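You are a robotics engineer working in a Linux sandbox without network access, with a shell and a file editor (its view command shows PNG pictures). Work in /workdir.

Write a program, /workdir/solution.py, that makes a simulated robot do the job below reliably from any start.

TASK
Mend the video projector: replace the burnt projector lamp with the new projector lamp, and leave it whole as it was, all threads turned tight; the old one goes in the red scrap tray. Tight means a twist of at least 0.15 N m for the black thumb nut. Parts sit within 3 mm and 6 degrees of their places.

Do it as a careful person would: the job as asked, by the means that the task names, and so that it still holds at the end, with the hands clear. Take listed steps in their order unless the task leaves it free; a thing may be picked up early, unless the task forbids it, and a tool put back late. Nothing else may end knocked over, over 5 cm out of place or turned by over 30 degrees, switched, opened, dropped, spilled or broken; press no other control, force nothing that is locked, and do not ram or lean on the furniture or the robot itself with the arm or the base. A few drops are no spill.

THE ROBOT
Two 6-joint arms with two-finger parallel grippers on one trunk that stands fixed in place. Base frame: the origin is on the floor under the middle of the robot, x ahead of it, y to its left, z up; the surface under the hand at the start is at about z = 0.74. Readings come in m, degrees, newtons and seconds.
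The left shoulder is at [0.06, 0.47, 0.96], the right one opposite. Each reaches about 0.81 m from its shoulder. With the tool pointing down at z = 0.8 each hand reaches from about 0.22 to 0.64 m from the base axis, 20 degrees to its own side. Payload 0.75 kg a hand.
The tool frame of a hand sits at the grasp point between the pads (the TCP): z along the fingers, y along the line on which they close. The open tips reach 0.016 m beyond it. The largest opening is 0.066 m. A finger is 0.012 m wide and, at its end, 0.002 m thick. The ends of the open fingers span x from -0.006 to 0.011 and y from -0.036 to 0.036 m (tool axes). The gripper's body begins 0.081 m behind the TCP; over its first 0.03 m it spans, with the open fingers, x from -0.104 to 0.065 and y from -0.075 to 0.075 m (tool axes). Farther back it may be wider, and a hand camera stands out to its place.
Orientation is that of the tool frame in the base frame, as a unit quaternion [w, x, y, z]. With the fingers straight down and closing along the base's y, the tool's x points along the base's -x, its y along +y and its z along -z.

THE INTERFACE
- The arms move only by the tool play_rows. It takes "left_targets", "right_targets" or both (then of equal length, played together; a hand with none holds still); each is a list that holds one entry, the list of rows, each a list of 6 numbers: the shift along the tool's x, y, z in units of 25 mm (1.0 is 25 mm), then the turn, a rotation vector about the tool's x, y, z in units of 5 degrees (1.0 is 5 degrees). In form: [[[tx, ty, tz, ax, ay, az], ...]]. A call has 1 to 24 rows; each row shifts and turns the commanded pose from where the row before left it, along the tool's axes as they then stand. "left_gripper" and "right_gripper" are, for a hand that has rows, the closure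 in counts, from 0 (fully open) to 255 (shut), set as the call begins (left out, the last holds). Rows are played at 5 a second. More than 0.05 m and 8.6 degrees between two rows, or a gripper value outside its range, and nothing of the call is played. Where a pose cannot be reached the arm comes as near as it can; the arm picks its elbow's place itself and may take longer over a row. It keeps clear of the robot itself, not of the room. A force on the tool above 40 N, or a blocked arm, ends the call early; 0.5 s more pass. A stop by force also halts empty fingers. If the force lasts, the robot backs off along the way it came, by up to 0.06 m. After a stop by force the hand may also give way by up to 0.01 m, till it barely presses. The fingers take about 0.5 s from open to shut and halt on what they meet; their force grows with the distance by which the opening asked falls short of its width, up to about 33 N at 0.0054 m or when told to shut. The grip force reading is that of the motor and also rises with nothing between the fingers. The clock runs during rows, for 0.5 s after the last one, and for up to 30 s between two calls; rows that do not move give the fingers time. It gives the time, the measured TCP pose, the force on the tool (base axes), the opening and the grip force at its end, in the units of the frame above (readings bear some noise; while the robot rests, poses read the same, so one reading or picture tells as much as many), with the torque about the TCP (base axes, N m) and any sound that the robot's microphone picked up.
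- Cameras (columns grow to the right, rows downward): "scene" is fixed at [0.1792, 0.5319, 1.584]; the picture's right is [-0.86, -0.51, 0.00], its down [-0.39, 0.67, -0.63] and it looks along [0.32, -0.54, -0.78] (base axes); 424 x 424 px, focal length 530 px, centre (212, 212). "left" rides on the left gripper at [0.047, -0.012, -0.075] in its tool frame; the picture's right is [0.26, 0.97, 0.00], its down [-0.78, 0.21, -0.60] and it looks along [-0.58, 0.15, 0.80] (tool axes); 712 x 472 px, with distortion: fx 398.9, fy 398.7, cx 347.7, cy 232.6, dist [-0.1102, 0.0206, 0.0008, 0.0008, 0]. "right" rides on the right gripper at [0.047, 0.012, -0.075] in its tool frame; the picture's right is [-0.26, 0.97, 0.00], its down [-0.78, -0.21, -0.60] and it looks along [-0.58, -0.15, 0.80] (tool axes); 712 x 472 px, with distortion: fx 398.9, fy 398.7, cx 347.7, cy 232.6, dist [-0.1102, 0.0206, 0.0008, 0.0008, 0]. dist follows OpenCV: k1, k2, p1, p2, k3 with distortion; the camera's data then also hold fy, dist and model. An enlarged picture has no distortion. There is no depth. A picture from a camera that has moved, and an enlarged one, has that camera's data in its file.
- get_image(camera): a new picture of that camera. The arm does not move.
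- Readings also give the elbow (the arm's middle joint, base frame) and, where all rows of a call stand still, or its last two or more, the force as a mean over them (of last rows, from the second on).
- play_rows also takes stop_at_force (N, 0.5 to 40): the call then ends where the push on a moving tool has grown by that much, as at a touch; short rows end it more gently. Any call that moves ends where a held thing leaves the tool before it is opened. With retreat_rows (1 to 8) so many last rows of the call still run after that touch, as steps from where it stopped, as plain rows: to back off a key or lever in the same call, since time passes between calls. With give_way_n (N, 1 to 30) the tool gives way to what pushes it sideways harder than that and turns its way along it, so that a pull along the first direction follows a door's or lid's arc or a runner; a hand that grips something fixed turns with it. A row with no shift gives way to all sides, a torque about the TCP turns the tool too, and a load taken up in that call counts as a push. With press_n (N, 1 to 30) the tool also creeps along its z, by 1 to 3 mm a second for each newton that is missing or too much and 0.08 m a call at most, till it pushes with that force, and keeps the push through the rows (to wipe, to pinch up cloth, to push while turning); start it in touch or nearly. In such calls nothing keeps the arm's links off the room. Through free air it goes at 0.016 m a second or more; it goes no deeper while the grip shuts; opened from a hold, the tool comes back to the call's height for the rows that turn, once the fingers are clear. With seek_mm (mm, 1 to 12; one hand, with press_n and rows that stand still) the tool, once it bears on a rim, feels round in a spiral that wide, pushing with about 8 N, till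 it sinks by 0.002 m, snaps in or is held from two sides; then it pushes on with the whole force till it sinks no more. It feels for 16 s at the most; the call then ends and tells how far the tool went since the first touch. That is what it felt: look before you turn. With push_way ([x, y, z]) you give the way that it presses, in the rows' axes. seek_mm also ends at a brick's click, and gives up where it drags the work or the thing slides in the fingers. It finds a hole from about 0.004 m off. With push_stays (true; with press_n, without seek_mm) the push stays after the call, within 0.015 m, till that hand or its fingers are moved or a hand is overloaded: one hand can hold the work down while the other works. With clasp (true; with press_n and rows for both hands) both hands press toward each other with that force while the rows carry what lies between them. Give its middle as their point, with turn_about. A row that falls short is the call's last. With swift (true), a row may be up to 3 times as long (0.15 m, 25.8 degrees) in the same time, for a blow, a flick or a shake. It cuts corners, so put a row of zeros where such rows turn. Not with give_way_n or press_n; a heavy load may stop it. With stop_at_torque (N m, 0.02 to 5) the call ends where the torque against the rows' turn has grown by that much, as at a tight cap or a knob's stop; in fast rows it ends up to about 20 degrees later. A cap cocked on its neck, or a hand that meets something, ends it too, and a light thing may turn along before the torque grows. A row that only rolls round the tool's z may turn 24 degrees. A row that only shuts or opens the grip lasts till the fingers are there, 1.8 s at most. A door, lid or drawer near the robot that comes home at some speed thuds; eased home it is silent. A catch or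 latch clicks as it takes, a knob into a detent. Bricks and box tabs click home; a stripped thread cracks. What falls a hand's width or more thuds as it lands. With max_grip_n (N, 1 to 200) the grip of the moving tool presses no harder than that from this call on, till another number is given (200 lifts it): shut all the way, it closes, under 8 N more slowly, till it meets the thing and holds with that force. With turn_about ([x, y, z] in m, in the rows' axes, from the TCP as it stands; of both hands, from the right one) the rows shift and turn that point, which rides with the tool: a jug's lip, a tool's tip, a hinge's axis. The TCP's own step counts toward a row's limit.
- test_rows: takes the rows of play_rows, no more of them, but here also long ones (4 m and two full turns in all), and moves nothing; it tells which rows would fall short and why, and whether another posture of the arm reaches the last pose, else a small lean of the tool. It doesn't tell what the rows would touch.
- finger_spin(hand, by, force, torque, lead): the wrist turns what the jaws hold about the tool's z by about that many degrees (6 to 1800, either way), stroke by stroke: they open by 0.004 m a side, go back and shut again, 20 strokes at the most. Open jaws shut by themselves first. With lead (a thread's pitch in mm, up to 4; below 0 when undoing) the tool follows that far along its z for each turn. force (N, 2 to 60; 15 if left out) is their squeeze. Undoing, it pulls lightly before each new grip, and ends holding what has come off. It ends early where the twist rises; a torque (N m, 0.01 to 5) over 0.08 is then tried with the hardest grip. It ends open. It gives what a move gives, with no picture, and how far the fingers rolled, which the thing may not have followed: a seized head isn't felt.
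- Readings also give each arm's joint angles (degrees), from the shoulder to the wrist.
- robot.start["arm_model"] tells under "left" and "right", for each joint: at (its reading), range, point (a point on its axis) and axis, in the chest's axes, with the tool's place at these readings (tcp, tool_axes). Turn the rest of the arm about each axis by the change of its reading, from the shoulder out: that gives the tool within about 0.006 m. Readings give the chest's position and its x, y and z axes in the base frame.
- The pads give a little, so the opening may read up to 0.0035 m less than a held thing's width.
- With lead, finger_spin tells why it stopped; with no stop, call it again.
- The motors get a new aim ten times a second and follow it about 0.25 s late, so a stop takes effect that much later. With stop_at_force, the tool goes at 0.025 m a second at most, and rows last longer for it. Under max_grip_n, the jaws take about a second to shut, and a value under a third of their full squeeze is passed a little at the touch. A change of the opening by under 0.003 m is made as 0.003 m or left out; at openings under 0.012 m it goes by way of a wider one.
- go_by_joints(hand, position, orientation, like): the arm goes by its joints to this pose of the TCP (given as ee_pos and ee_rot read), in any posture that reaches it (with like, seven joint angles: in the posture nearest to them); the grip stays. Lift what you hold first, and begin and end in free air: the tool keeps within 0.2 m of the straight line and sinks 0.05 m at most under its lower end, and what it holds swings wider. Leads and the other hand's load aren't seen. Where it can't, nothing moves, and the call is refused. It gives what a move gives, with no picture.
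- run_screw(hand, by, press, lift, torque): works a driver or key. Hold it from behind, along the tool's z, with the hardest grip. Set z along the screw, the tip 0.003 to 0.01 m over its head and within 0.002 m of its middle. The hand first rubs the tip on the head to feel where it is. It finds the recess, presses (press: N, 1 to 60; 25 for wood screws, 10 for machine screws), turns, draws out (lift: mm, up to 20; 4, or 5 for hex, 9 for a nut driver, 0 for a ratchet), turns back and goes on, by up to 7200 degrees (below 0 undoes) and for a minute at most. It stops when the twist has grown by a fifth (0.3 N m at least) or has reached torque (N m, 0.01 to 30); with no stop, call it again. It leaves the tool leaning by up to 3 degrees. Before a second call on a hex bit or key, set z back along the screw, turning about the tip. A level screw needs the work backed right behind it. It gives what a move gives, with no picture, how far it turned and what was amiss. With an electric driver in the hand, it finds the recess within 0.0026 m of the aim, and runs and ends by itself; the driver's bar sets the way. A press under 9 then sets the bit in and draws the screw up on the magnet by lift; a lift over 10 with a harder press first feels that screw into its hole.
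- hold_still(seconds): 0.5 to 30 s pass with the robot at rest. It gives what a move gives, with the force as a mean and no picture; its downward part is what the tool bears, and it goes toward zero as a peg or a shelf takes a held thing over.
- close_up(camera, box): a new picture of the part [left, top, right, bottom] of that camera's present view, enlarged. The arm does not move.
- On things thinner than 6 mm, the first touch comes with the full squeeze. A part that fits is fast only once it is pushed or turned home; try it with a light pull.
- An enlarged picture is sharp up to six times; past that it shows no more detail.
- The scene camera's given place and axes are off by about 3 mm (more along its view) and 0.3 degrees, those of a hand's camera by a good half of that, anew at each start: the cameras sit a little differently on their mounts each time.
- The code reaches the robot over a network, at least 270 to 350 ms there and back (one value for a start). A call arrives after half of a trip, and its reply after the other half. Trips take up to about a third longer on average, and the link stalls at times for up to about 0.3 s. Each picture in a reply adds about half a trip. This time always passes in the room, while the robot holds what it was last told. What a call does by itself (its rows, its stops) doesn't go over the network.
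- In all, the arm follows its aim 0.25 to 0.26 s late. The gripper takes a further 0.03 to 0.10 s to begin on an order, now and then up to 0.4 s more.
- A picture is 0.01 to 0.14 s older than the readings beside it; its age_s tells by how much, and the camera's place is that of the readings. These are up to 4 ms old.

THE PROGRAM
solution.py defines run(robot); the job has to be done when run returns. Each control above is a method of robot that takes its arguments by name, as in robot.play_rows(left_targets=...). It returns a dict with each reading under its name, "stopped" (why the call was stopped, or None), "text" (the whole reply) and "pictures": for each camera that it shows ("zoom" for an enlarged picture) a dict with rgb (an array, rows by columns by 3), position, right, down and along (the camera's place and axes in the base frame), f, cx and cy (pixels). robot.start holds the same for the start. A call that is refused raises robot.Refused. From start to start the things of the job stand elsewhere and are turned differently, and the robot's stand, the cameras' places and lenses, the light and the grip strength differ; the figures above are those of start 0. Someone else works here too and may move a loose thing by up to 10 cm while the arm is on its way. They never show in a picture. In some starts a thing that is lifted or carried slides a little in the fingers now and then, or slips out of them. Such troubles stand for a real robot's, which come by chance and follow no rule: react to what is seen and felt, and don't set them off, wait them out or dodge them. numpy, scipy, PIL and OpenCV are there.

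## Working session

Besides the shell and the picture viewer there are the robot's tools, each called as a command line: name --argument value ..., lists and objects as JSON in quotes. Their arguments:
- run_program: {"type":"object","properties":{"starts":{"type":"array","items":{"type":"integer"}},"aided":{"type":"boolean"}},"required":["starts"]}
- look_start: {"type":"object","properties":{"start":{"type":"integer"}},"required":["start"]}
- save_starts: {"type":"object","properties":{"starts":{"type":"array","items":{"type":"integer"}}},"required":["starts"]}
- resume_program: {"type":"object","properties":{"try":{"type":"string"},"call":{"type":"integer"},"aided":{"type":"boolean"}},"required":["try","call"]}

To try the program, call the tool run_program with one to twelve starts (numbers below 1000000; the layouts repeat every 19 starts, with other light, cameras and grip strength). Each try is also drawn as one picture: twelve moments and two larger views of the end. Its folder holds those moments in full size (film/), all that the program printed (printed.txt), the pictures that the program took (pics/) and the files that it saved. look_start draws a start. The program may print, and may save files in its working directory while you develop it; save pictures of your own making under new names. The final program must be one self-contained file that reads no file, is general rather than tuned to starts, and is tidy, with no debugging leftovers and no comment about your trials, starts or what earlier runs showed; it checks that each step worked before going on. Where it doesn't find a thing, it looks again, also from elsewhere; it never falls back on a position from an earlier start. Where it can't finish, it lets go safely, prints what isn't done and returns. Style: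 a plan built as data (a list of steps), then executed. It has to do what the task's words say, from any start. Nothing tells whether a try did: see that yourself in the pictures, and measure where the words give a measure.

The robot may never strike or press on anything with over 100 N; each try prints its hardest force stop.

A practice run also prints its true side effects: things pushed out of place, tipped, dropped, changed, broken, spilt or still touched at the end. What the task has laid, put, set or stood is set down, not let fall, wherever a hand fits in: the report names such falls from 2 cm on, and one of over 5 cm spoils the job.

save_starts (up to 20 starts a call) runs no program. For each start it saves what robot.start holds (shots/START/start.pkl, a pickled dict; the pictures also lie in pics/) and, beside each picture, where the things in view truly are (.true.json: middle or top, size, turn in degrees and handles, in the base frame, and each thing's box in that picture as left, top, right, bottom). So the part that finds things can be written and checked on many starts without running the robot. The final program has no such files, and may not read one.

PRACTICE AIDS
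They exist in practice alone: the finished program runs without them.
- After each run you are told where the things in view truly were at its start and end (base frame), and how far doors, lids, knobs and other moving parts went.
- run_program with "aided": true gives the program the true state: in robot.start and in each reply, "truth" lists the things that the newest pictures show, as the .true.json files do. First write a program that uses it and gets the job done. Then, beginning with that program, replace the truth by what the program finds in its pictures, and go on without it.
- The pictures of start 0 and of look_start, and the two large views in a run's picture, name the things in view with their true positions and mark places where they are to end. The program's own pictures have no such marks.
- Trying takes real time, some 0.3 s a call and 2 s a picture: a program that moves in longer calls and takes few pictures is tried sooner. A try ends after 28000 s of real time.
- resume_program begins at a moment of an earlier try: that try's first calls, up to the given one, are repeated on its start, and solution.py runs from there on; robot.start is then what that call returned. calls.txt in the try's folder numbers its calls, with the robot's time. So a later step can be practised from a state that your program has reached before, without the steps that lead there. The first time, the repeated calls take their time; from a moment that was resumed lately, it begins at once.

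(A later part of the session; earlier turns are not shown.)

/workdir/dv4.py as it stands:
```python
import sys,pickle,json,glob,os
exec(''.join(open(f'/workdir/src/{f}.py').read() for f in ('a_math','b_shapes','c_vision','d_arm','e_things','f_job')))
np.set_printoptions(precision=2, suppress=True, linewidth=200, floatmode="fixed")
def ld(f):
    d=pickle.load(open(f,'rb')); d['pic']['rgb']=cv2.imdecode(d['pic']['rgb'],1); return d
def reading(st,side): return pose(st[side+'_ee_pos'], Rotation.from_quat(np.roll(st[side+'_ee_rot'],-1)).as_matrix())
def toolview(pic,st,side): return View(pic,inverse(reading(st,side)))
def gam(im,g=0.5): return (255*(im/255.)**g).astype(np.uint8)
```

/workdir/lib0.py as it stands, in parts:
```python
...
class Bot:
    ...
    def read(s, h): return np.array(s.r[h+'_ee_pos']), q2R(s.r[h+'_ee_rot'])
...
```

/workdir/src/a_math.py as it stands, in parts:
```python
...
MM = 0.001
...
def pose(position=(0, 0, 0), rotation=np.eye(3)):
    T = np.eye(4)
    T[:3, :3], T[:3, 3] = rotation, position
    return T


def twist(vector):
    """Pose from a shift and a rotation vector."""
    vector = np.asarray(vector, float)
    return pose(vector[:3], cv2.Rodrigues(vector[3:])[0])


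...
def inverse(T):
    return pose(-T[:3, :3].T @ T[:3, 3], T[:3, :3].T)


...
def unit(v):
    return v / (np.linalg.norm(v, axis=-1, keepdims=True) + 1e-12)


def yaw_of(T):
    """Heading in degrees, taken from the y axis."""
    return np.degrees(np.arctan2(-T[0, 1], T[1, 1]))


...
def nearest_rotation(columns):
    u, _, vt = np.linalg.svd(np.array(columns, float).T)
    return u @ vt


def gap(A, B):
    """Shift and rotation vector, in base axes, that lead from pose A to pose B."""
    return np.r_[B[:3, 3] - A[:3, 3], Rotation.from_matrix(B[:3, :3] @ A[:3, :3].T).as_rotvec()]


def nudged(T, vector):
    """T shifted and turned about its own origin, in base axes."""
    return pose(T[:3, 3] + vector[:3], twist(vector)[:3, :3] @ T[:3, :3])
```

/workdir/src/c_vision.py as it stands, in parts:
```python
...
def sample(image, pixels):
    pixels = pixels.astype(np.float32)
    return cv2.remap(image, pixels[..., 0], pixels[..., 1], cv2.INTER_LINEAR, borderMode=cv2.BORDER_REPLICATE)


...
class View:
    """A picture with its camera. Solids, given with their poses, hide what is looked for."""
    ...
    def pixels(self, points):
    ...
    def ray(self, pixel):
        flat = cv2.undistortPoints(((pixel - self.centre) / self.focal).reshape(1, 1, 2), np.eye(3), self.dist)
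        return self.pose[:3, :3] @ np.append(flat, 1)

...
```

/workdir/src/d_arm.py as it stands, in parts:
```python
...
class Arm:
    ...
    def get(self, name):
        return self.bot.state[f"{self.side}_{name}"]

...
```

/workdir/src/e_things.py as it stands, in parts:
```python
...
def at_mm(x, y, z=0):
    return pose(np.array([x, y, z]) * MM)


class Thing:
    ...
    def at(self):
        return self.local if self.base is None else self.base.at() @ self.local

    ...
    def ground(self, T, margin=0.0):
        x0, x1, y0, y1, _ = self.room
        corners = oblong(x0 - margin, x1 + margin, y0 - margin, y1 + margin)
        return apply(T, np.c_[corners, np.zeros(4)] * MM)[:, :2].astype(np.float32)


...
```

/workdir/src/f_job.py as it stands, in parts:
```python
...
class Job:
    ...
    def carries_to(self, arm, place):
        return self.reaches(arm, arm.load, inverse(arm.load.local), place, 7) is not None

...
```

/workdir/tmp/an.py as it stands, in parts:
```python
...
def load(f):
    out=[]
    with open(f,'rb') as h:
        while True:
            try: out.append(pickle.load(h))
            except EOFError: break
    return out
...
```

View /workdir/tmp/a.png

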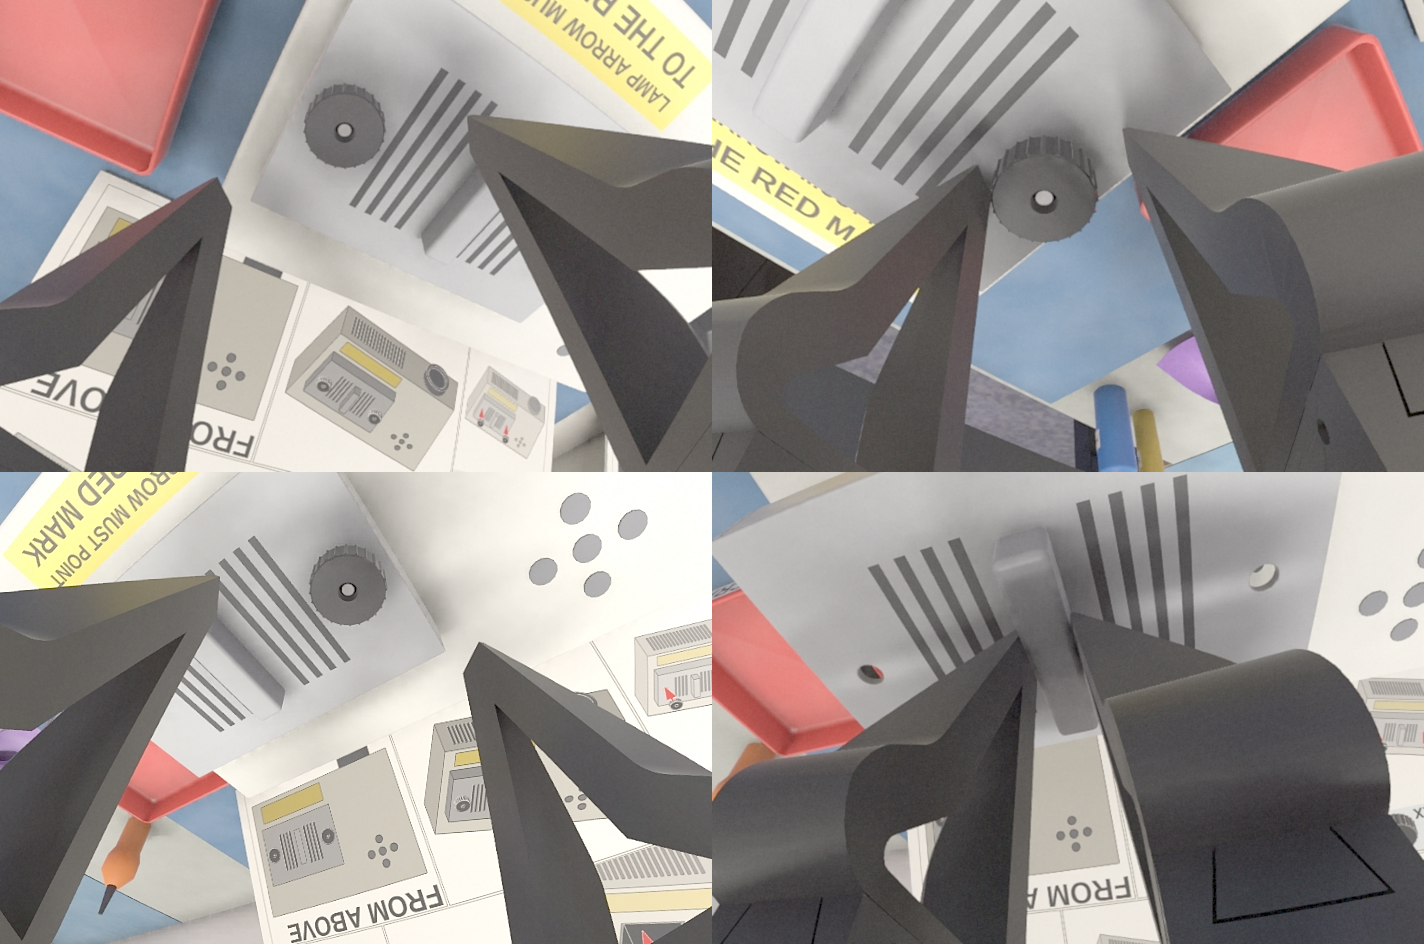

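```bash
cd /workdir && cat > tmp/p3.py <<'E'
exec(open('/workdir/dv4.py').read())
from scipy.optimize import least_squares
for run in sorted(glob.glob('runs/017_*')):
  D=[pickle.load(open(f,'rb')) for f in sorted(glob.glob(run+'/v*.pkl'))]
  for side in ('right','left'):
    P=[(reading(d['state'],side),pose(d['pic']['position'],nearest_rotation([d['pic'][k] for k in('right','down','along')]))) for d in D if d['camera']==side]
    if len(P)<4: continue
    M0=inverse(P[0][0])@P[0][1]
    def res(x): return np.concatenate([gap(nudged(T@M0@twist(x[:6]),x[6:]),C)*[1e3,1e3,1e3,57.3,57.3,57.3] for T,C in P]+[x[6:]*1])
    r=least_squares(res,np.zeros(12)); M=M0@twist(r.x[:6])
    print(run,side,len(P),'M',M[:3,3]*1e3,np.degrees(Rotation.from_matrix(M[:3,:3]).as_euler('zyz')),'b',r.x[6:9]*1e3,np.degrees(r.x[9:]),'rms',np.sqrt((r.fun[:-6].reshape(-1,6)**2).mean(0)))
for s in list(range(6))+[1000,1001]:
    st=pickle.load(open(f'shots/{s}/start.pkl','rb'))
    print(s,*[(lambda M:(M[:3,3]*1e3,np.degrees(Rotation.from_matrix(M[:3,:3]).as_euler('zyz'))))(toolview(st['pictures'][c],st,c).pose) for c in('right','left')])
print({k:v for k,v in st['pictures']['right'].items() if k!='rgb'}); print(st.keys())
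E
python3 tmp/p3.py
```

```text
runs/017_start0 right 16 M [ 47.07  12.56 -75.29] [ -90.01   36.65 -165.18] b [ 1.21 -1.03 -0.03] [-0.01 -0.00 -0.18] rms [0.28 0.28 0.40 0.08 0.09 0.17]
runs/017_start0 left 24 M [ 47.21 -12.40 -74.98] [-89.98  36.60 165.25] b [0.35 1.08 1.91] [-0.06 -0.01 -0.10] rms [0.26 0.34 0.47 0.09 0.06 0.18]
runs/017_start18 right 23 M [ 46.98  12.55 -76.29] [ -89.99   36.64 -165.02] b [-1.06 -0.11 -1.12] [ 0.00 -0.02  0.02] rms [0.21 0.24 0.23 0.06 0.07 0.18]
runs/017_start3 right 28 M [ 46.97  12.48 -72.85] [ -90.00   36.65 -163.68] b [-0.89  0.15  2.38] [ 0.07 -0.06  1.37] rms [0.28 0.26 0.24 0.08 0.11 0.19]
runs/017_start5 left 29 M [ 47.14 -12.35 -75.73] [-90.00  36.63 165.13] b [0.05 0.79 0.77] [-0.00 -0.02 -0.27] rms [0.31 0.29 0.30 0.06 0.08 0.23]
runs/017_start6 right 14 M [ 47.54  12.60 -64.75] [ -90.02   36.67 -165.25] b [-0.08  0.77 10.12] [ 0.10  0.03 -0.32] rms [0.26 0.24 0.21 0.05 0.06 0.21]
runs/017_start9 right 13 M [ 47.09  12.60 -80.65] [ -90.03   36.65 -165.81] b [ 1.69  0.53 -5.38] [ 0.17  0.07 -0.81] rms [0.11 0.11 0.19 0.05 0.06 0.18]
runs/017_start9 left 17 M [ 47.15 -12.29 -75.03] [-90.02  36.64 165.84] b [-0.75  0.41  1.44] [0.07 0.12 0.49] rms [0.39 0.28 0.35 0.07 0.08 0.22]
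0 (array([ 46.28,  11.54, -75.09]), array([ -89.93,   36.68, -165.20])) (array([ 46.60, -11.25, -76.89]), array([-90.19,  36.62, 165.35]))
1 (array([ 47.01,  11.51, -75.46]), array([ -89.95,   36.50, -165.16])) (array([ 46.25, -12.07, -76.26]), array([-89.90,  36.56, 165.16]))
2 (array([ 46.34,  11.07, -75.29]), array([ -90.06,   36.61, -165.17])) (array([ 46.19, -11.50, -77.04]), array([-90.01,  36.65, 165.08]))
3 (array([ 48.21,  13.08, -75.41]), array([ -90.01,   36.69, -165.13])) (array([ 47.24, -13.15, -76.51]), array([-90.08,  36.69, 165.20]))
4 (array([ 46.53,  13.62, -75.36]), array([ -90.00,   36.56, -165.13])) (array([ 48.31, -12.76, -76.59]), array([-90.11,  36.57, 165.29]))
5 (array([ 45.91,  11.95, -75.40]), array([ -89.94,   36.59, -165.10])) (array([ 47.35, -11.42, -76.41]), array([-90.07,  36.63, 165.29]))
1000 (array([ 47.38,  11.32, -75.34]), array([ -89.98,   36.55, -165.17])) (array([ 46.22, -12.20, -76.59]), array([-90.17,  36.58, 165.26]))
1001 (array([ 47.49,  13.64, -75.35]), array([ -90.25,   36.63, -164.96])) (array([ 47.99, -12.95, -76.51]), array([-90.24,  36.58, 165.31]))
{'position': array([ 0.40, -0.35,  1.12]), 'right': array([ 0.25,  0.97, -0.01]), 'down': array([ 0.79, -0.20,  0.58]), 'along': array([ 0.56, -0.16, -0.81]), 'f': 398.9, 'cx': 347.7, 'cy': 232.6, 'fy': 398.7, 'dist': array([-0.11,  0.02,  0.00,  0.00,  0.00]), 'model': 'radial', 'age_s': 0.045}
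dict_keys(['stopped', 'text', 'time_s', 'left_ee_pos', 'left_ee_rot', 'left_force', 'left_moment', 'left_grip_width', 'left_grasp_force', 'left_joint angles', 'left_elbow', 'right_ee_pos', 'right_ee_rot', 'right_force', 'right_moment', 'right_grip_width', 'right_grasp_force', 'right_joint angles', 'right_elbow', 'chest position', 'chest axes', 'pictures', 'arm_model'])
```

```bash
cd /workdir && cat > fb.py <<'E'
# bundle for the finger silhouettes
exec(open('/workdir/dv4.py').read())
from scipy.optimize import least_squares
from scipy.sparse import lil_matrix
def nominal(side):
    s=1 if side=='right' else -1
    return pose(np.array([47.1,12.5*s,-75.3])*MM,Rotation.from_euler('zyz',[-90,36.65,-165.1*s],degrees=True).as_matrix())
data=[]
for s in sorted(os.listdir('shots'),key=int):
    st=pickle.load(open(f'shots/{s}/start.pkl','rb'))
    for c in('right','left'): data.append((int(s),c,st[c+'_grip_width'],View(st['pictures'][c])))
for run in sorted(glob.glob('runs/017_*')):
    cnt={}
    for f in sorted(glob.glob(run+'/v*.pkl')):
        d=ld(f); c=d['camera']
        if c=='scene': continue
        w=d['state'][c+'_grip_width']; k=(c,w>0.06)
        if w>0.035 and not d['snap']['arms'][c]['load'] and cnt.get(k,0)<3: cnt[k]=cnt.get(k,0)+1; data.append((int(run.split('start')[1]),c,w,View(d['pic'])))
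keys=sorted({d[:2] for d in data}); print(len(data),len(keys))
def setcam(v,c,e): v.pose=nominal(c)@twist(e); v.eye=v.pose[:3,3]
v=[d for d in data if d[0]==0 and d[1]=='right'][0][3]; setcam(v,'right',np.zeros(6))
def bp(u,axis,val): r=v.ray(np.array(u,float)); return (v.eye+r*(val*MM-v.eye[axis])/r[axis])/MM
far=np.array([bp((60,269),2,-15),bp((217,178),2,17),bp((231,205),1,-33),bp((182,450),1,-33)])
near=np.array([bp((680,138),2,-15),bp((473,115),2,17),bp((469,140),2,18),bp((623,450),2,-35)])
far[:,1]=-far[:,1]-33; near[:,1]-=33; V=np.array([far,near]); print(V)
t=np.linspace(0.04,0.96,24); SEG=[(0,t),(1,np.linspace(.25,.75,3)),(2,t)]
def pts(V,c,w):
    s=1 if c=='right' else -1; P=[];T=[];I=[]
    for k,sg in enumerate((-s,s)):
        Q=(V[k]+[0,w/MM/2,0])*[1,sg,1]*MM
        for i,tt in SEG: P.append(Q[i]+tt[:,None]*(Q[i+1]-Q[i])); T.append(np.tile(Q[i+1]-Q[i],(len(tt),1))); I.append(np.tile((Q[0]+Q[1]+Q[2]+Q[3])/4,(len(tt),1)))
    return np.vstack(P),np.vstack(T),np.vstack(I)
E=np.zeros((len(keys),6)); V0=V.copy()
for it,reach in enumerate((26,16,8,4,3)):
    obs=[]
    for s,c,w,v in data:
        setcam(v,c,E[keys.index((s,c))]); P,T,I=pts(V,c,w); u=v.pixels(P); n=unit((v.pixels(P+1e-3*T)-u)[:,::-1]*[-1,1]); n*=np.sign(((v.pixels(I)-u)*n).sum(1))[:,None]
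        steps=np.arange(-reach-1,reach+1.1,.5); pr=sample(v.image,u[:,None]+steps[:,None]*n[:,None]).mean(2)
        sl=-(pr[:,2:]-pr[:,:-2]); k=np.clip(sl.argmax(1),1,sl.shape[1]-2); b,m,a=(sl[np.arange(len(k)),k+i] for i in(-1,0,1))
        off=steps[k+1]+np.clip(.25*(b-a)/np.minimum(b-2*m+a,-1e-9),-.5,.5); ok=(m>4)&(m>=b)&(m>=a)&((u>4)&(u<v.size-4)).all(1)
        obs.append((u+off[:,None]*n,n,ok))
    def res(x):
        V=x[:24].reshape(2,4,3); E=x[24:].reshape(-1,6); out=[]
        for (s,c,w,v),(u,n,ok) in zip(data,obs):
            setcam(v,c,E[keys.index((s,c))]*[MM,MM,MM,.01,.01,.01]); r=((v.pixels(pts(V,c,w)[0])-u)*n).sum(1)*ok; sc=0.15*reach; out.append(np.sign(r)*sc*np.sqrt(np.log1p((r/sc)**2)))
        return np.concatenate(out+[(E/[1.7,1.7,3,.3,.3,.3]).ravel(),((V-V0)/8).ravel()])
    x0=np.r_[V.ravel(),(E/[MM,MM,MM,.01,.01,.01]).ravel()]; m=len(obs[0][0]); S=lil_matrix((len(res(x0)),len(x0)),dtype=int)
    for i,d in enumerate(data): k=keys.index(d[:2]); S[i*m:i*m+m,:24]=1; S[i*m:i*m+m,24+6*k:30+6*k]=1
    for i in range(E.size): S[len(data)*m+i,24+i]=1
    for i in range(24): S[len(data)*m+E.size+i,i]=1
    r=least_squares(res,x0,jac_sparsity=S,max_nfev=25,x_scale='jac'); V=r.x[:24].reshape(2,4,3); E=r.x[24:].reshape(-1,6)*[MM,MM,MM,.01,.01,.01]
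    f=r.fun[:len(data)*m].reshape(len(data),m); ok=np.array([o[2] for o in obs]); print(reach,'med',np.median(np.abs(f[ok])),ok.mean())
print(V); print('mean',E.mean(0)*1e3,'sd',E.std(0)*1e3); print('resid by sample',np.nanmedian(np.where(ok,f,np.nan),0))
for k,e in zip(keys,E):
    if k[0] in(0,3,5,6,9,18): print(k,nominal(k[1])[:3,:3]@e[:3]*1e3,np.degrees(e[3:]))
pickle.dump((V,keys,E),open('tmp/fb.pkl','wb'))
E
time python3 fb.py
```

```text
130 78
[[[ 10.30  28.60 -15.00]
  [  7.12   1.03  17.00]
  [ -0.72   0.00  15.10]
  [-12.38   0.00 -45.26]]

 [[  8.72  28.32 -15.00]
  [  7.10   0.03  17.00]
  [  0.30  -1.33  18.00]
  [-63.39  19.90 -35.00]]]
26 med 0.2614474765056802 0.971342383107089
16 med 0.15899071749691476 0.9407993966817496
8 med 0.12106998939050172 0.95
4 med 0.11185164231092021 0.9386123680241327
3 med 0.10903964409666994 0.941025641025641
[[[ 16.09  18.66 -22.28]
  [  8.49   0.03  16.99]
  [ -1.50  -0.29  16.28]
  [-22.22   5.65 -40.28]]

 [[ 14.83  16.59 -16.54]
  [  8.21   0.48  18.22]
  [ -1.35  -0.07  16.13]
  [-25.85   6.72 -49.88]]]
mean [ 0.13  0.01  0.06 -0.01  0.46 -0.08] sd [0.94 1.02 2.11 1.20 1.17 1.63]
resid by sample [ 0.01 -0.01 -0.00 -0.03  0.01 -0.01 -0.01 -0.01 -0.02 -0.01  0.01 -0.01 -0.01  0.02  0.01  0.02  0.03  0.02  0.00  0.01  0.04  0.00  0.04 -0.21 -0.01 -0.01 -0.00  0.01  0.01  0.04 -0.01 -0.04 -0.04
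 -0.01  0.01 -0.01 -0.02 -0.02  0.00 -0.01  0.05  0.02 -0.04  0.01  0.01  0.01 -0.00  0.00  0.01 -0.00 -0.01  0.02 -0.06  0.01  0.03 -0.01 -0.03 -0.00  0.01 -0.00  0.05  0.03 -0.03  0.00  0.01  0.00
  0.01 -0.01  0.03  0.04  0.02  0.04  0.01  0.07 -0.33  0.00  0.01  0.01 -0.02 -0.00 -0.02  0.01 -0.00  0.00  0.01 -0.02 -0.02  0.00 -0.00 -0.03  0.00  0.01  0.02 -0.01  0.02  0.01 -0.00 -0.01 -0.03
 -0.03 -0.00 -0.03]
(0, 'left') [-1.45  0.51  0.70] [-0.16  0.04 -0.06]
(0, 'right') [ 1.69  1.23 -1.26] [-0.18  0.23 -0.15]
(3, 'left') [-0.89 -0.03 -0.06] [-0.04 -0.03  0.09]
(3, 'right') [1.25 1.38 1.72] [-0.15 -0.03  0.02]
(5, 'left') [0.07 0.22 1.25] [ 0.07  0.03 -0.02]
(5, 'right') [-1.92  0.16  2.09] [-0.00  0.09  0.02]
(6, 'left') [ 1.20 -0.30 -1.70] [-0.09  0.04 -0.02]
(6, 'right') [-3.55 -1.14  1.85] [-0.10  0.07 -0.08]
(9, 'left') [0.71 1.08 1.13] [ 0.01 -0.13 -0.04]
(9, 'right') [-1.01 -1.05 -1.39] [-0.00 -0.15  0.03]
(18, 'left') [ 0.36 -1.82 -0.86] [-0.01  0.10  0.05]
(18, 'right') [-1.36 -0.28  2.84] [-0.07 -0.03  0.01]
real	1m22.626s
user	1m40.158s
sys	0m0.659s
```

```bash
cd /workdir && for s in 3 5 9 18; do echo == $s; grep -h "sink\|!!\|TROUBLE\|settle False\|load" runs/017_start$s/log.txt | cut -c1-130; done
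```

```text
== 3
  32.6   sink 3 [ 0.0  0.9 -0.3][-0.1  0.1 -0.3] F [1.2, 1.4, 1.6]
 134.6   sink 3 [-0.6  0.3  0.4][ 0.1 -0.3  0.1] F [0.6, 1.8, 4.0]
 138.7 v015 load right nut 0.63/24 OK change [ 0.1  0.0 -0.3][-0.2 -0.3  0.0]
 145.2 v016 load right nut 0.61/23 OK change [-0.1 -0.0  0.3][-0.0  0.5 -0.0]
 159.6   !! play_rows stopped in row 2 (right hand): the force on the tool passed its limit at 41 N (the readings are from after t
 159.6   sink 8 [ 0.6  0.9 -5.4][ 0.2 -0.7  0.4] F [-1.2, -0.8, 3.9]
 187.0   sink 4 [1.0 0.5 1.1][-0.2 -0.5  0.1] F [2.0, 0.0, 1.9]
 292.3   sink 3 [-1.0  0.3  0.1][-0.1 -0.5 -0.0] F [1.9, 2.0, 2.0]
 296.9 v027 load left nut 0.72/28 OK change [-1.2 -0.3 -1.0][ 0.0  1.4 -0.0]
 303.6 v028 load left nut 0.64/27 OK change [ 0.7 -0.3  0.4][0.2 1.1 0.0]
 320.2   !! play_rows stopped in row 3 (right hand): the force on the tool passed its limit at 40 N (the readings are from after t
 320.2   sink 9 [ 1.7 -0.2 -4.4][ 1.0 -0.4 -0.2] F [-0.8, -1.6, 6.0]
 342.9   sink 4 [-0.2 -0.9 -0.5][-0.1  0.5 -0.2] F [-0.1, 1.3, 1.2]
 347.3 v030 load cover 0.73/154 OK change [-0.8 -0.9 -0.7][-0.1 -1.1  0.1]
 347.3 TROUBLE there is no room to lay the cover down
 347.3 TROUBLE there is no room to lay the cover down
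 347.3 TROUBLE there is no room to lay the cover down
== 5
  46.1   sink 6 [ 0.7 -0.7  2.6][-0.6 -0.8 -0.1] F [1.0, -1.1, 1.2]
  54.7   settle False 6 [ 0.8 -1.7  2.2][-0.7 -0.3 -0.1]
 186.7   sink 4 [ 0.1  0.5 -3.4][0.1 0.4 0.6] F [1.4, -1.0, 1.9]
 192.1 v016 load right nut 0.56/24 OK change [-2.6 -0.1 -5.2][-0.1 -4.0  0.0]
 197.4 v017 load right nut 0.70/30 OK change [ 0.6 -0.1  0.3][-0.3  0.7  0.1]
 209.7   sink 5 [1.0 0.3 1.3][ 0.1 -0.1 -0.1] F [-6.2, 9.2, 31.7]
 210.8   !! play_rows stopped in row 2 (left hand): the force on the tool passed its limit at 42 N (the readings are from after th
 238.8   sink 5 [-0.3 -0.7 -1.6][-0.8 -0.2 -0.3] F [0.0, -1.9, 1.5]
 353.2   sink 3 [-0.9 -0.5 -0.9][-0.3 -0.1 -0.4] F [1.3, -1.6, 2.5]
 357.4 v028 load left nut 0.67/31 OK change [-0.5  0.1 -1.9][-0.1  1.0  0.0]
 363.6 v029 load left nut 0.62/28 OK change [ 0.6 -1.0 -0.4][0.7 2.9 0.0]
 379.4   sink 9 [-0.1 -1.8 -3.6][-1.1 -1.0 -0.1] F [-6.0, 8.9, 32.7]
 380.5   !! play_rows stopped in row 2 (left hand): the force on the tool passed its limit at 47 N (the readings are from after th
 398.4   sink 3 [ 1.0  0.6 -0.9][ 0.4 -0.4  0.0] F [1.9, -1.7, 1.5]
 403.8 v031 load cover 0.57/120 OK change [ 2.0  0.6 -2.3][0.2 0.6 0.3]
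 403.8 TROUBLE there is no room to lay the cover down
 403.8 TROUBLE there is no room to lay the cover down
 403.8 TROUBLE there is no room to lay the cover down
== 9
  42.9   sink 6 [ 0.5  0.2 -1.2][0.8 0.1 0.1] F [0.9, 1.5, 0.5]
  51.6   settle False 6 [0.0 0.9 3.3][ 0.2 -0.3 -0.1]
 112.0   settle False 6 [-0.0 -0.9  1.5][0.2 0.3 0.0]
 182.7   sink 4 [-0.1  0.6  0.1][ 0.5 -1.0 -0.0] F [3.3, 2.7, 2.2]
 187.1 v015 load right nut 0.59/29 OK change [ 1.1  1.3 -1.1][-0.6  1.6 -0.0]
 193.2 v016 load right nut 0.65/32 OK change [0.7 0.0 0.4][-0.0  0.8  0.0]
 205.1   sink 6 [0.2 1.8 1.0][ 1.2 -1.3  0.1] F [-6.6, -9.6, 26.3]
 233.1   sink 3 [-0.2  0.5 -1.6][0.5 0.4 0.2] F [1.7, -0.4, 1.2]
 351.7   sink 3 [ 1.4 -1.3 -0.3][ 0.0 -0.6 -0.0] F [1.8, -0.6, 1.4]
 357.2 v028 load left nut 0.58/25 OK change [ 0.9 -1.2 -1.8][ 0.7 -1.3  0.0]
 362.0 v029 load left nut 0.76/31 OK change [0.6 0.9 0.7][-0.2  1.4  0.1]
 380.1   !! play_rows stopped in row 3 (left hand): the force on the tool passed its limit at 40 N (the readings are from after th
 380.1   sink 9 [ 0.5 -0.8 -4.7][-0.4 -0.1 -0.1] F [-0.8, -0.8, 2.5]
 402.6   sink 3 [-0.0  0.6 -1.2][-0.3 -0.2 -0.2] F [2.4, -3.3, 1.9]
 407.0 v031 load cover 0.73/160 OK change [-0.6  0.0 -1.9][-0.3  0.5 -0.9]
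 407.0 TROUBLE there is no room to lay the cover down
 407.0 TROUBLE there is no room to lay the cover down
 407.0 TROUBLE there is no room to lay the cover down
== 18
  33.1   sink 3 [ 0.9 -1.0  0.9][-0.7  0.0  0.0] F [1.3, 0.3, 2.4]
  52.6   settle False 6 [-0.9 -1.2  0.5][ 0.2  0.1 -0.0]
 149.1   sink 2 [-1.4  0.3 -1.1][-0.1  0.3  0.5] F [-0.6, -0.5, 1.3]
 154.6 v015 load right nut 0.69/29 OK change [-0.1  0.9 -3.8][-0.6 -0.0  0.0]
 160.7 v016 load right nut 0.69/29 OK change [0.3 0.1 0.1][-0.2  1.2 -0.0]
 174.2   sink 7 [ 0.9  0.9 -1.9][ 0.2 -0.6 -0.0] F [-6.2, -6.4, 29.6]
 175.2   !! play_rows stopped in row 2 (right hand): the force on the tool passed its limit at 43 N (the readings are from after t
 201.5   sink 4 [-0.1  1.3  5.8][ 0.8 -0.4 -0.1] F [3.6, 4.9, 1.8]
 205.0 TROUBLE the fingers don't get down at the left nut
 222.7   sink 2 [0.2 0.2 0.5][-0.1  0.3  0.1] F [0.2, 0.5, 2.3]
 231.0   settle False 6 [-3.5  1.7 -3.3][-0.1  0.3  0.2]
 244.9   !! play_rows stopped in row 14 (right hand): the held thing left the tool; the commanded pose is now the measured one [] 
 249.8 TROUBLE the fingers have lost the left nut
 263.7   sink 3 [0.2 0.1 1.1][ 0.2  0.2 -0.1] F [1.2, 2.3, 2.4]
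 294.2   settle False 6 [-1.2 -1.9 -2.6][-0.5  0.4  0.1]
 313.7   !! play_rows stopped in row 11 (right hand): the held thing left the tool; the commanded pose is now the measured one [] 
 318.7 TROUBLE the fingers have lost the left nut
```

```bash
cd /workdir && cat > tmp/p4.py <<'E'
exec(open('/workdir/dv4.py').read())
def mk(run,v):
    s=int(run.split('start')[1]); d=ld(f'{run}/v{v:03d}.pkl')
    class R: pass
    r=R(); r.start=pickle.load(open(f'/workdir/shots/{s}/start.pkl','rb')); j=Job(r); j.state.update(d['state']); j.picture=d['pic']; sn=d['snap']; j.board=sn['board']
    for a in j.arms: a.__dict__.update(sn['arms'][a.side]); a.load=j.things.get(a.load)
    names={**j.things,**{a.side:a for a in j.arms},None:None}
    for n,(b,T,w) in sn['things'].items(): j.things[n].base,j.things[n].local,j.things[n].width=names[b],T,w
    return j,names[d['camera']]
for run in ('runs/017_start0','runs/017_start5','runs/017_start9','runs/017_start3'):
    v=len(glob.glob(run+'/v*.pkl')); j,a=mk(run,v); t=j.cover
    for o in j.things.values():
        if o.base is None: T=inverse(j.board)@o.at(); print(o.name,T[:2,3]*1e3,'%.0f'%yaw_of(T),end='; ')
    print()
    T=j.board@at_mm(*t.spots[a.side]); print(j.carries_to(a,T),[(o.name,cv2.intersectConvexConvex(t.ground(T,15),o.ground(o.at()))[0]*1e6) for o in j.things.values() if o.base is None])
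E
python3 tmp/p4.py
```

```text
projector [-0.48 -2.91] -1; tray [  47.64 -202.24] 1; new lamp [ -4.53 301.88] 156; right nut [-180.00 -165.00] 53; left nut [-180.00  165.00] -59; 
True [('projector', 0.0), ('tray', 0.0), ('new lamp', 0.0), ('right nut', 67.03050894429907), ('left nut', 0.0)]
projector [-1.46  0.68] -1; tray [  39.83 -192.78] 2; new lamp [ -7.87 299.58] 76; right nut [-180.00  165.00] -49; left nut [-180.00   75.00] -58; 
True [('projector', 0.0), ('tray', 0.0), ('new lamp', 0.0), ('right nut', 5.220616458245786), ('left nut', 0.0)]
projector [1.31 1.27] -1; tray [  48.37 -192.71] -1; new lamp [ -9.43 303.17] 70; right nut [-180.00 -165.00] 58; left nut [-180.00  165.00] -54; 
True [('projector', 0.0), ('tray', 0.0), ('new lamp', 0.0), ('right nut', 0.0), ('left nut', 3.741277623703354)]
projector [-9.04 -4.85] -2; tray [  44.04 -185.56] 2; new lamp [  9.29 286.82] 78; right nut [-180.00 -165.00] 39; left nut [ -90.00 -165.00] 30; 
True [('projector', 0.0), ('tray', 0.0), ('new lamp', 0.0), ('right nut', 68.22797877248377), ('left nut', 2499.9987799674273)]
```

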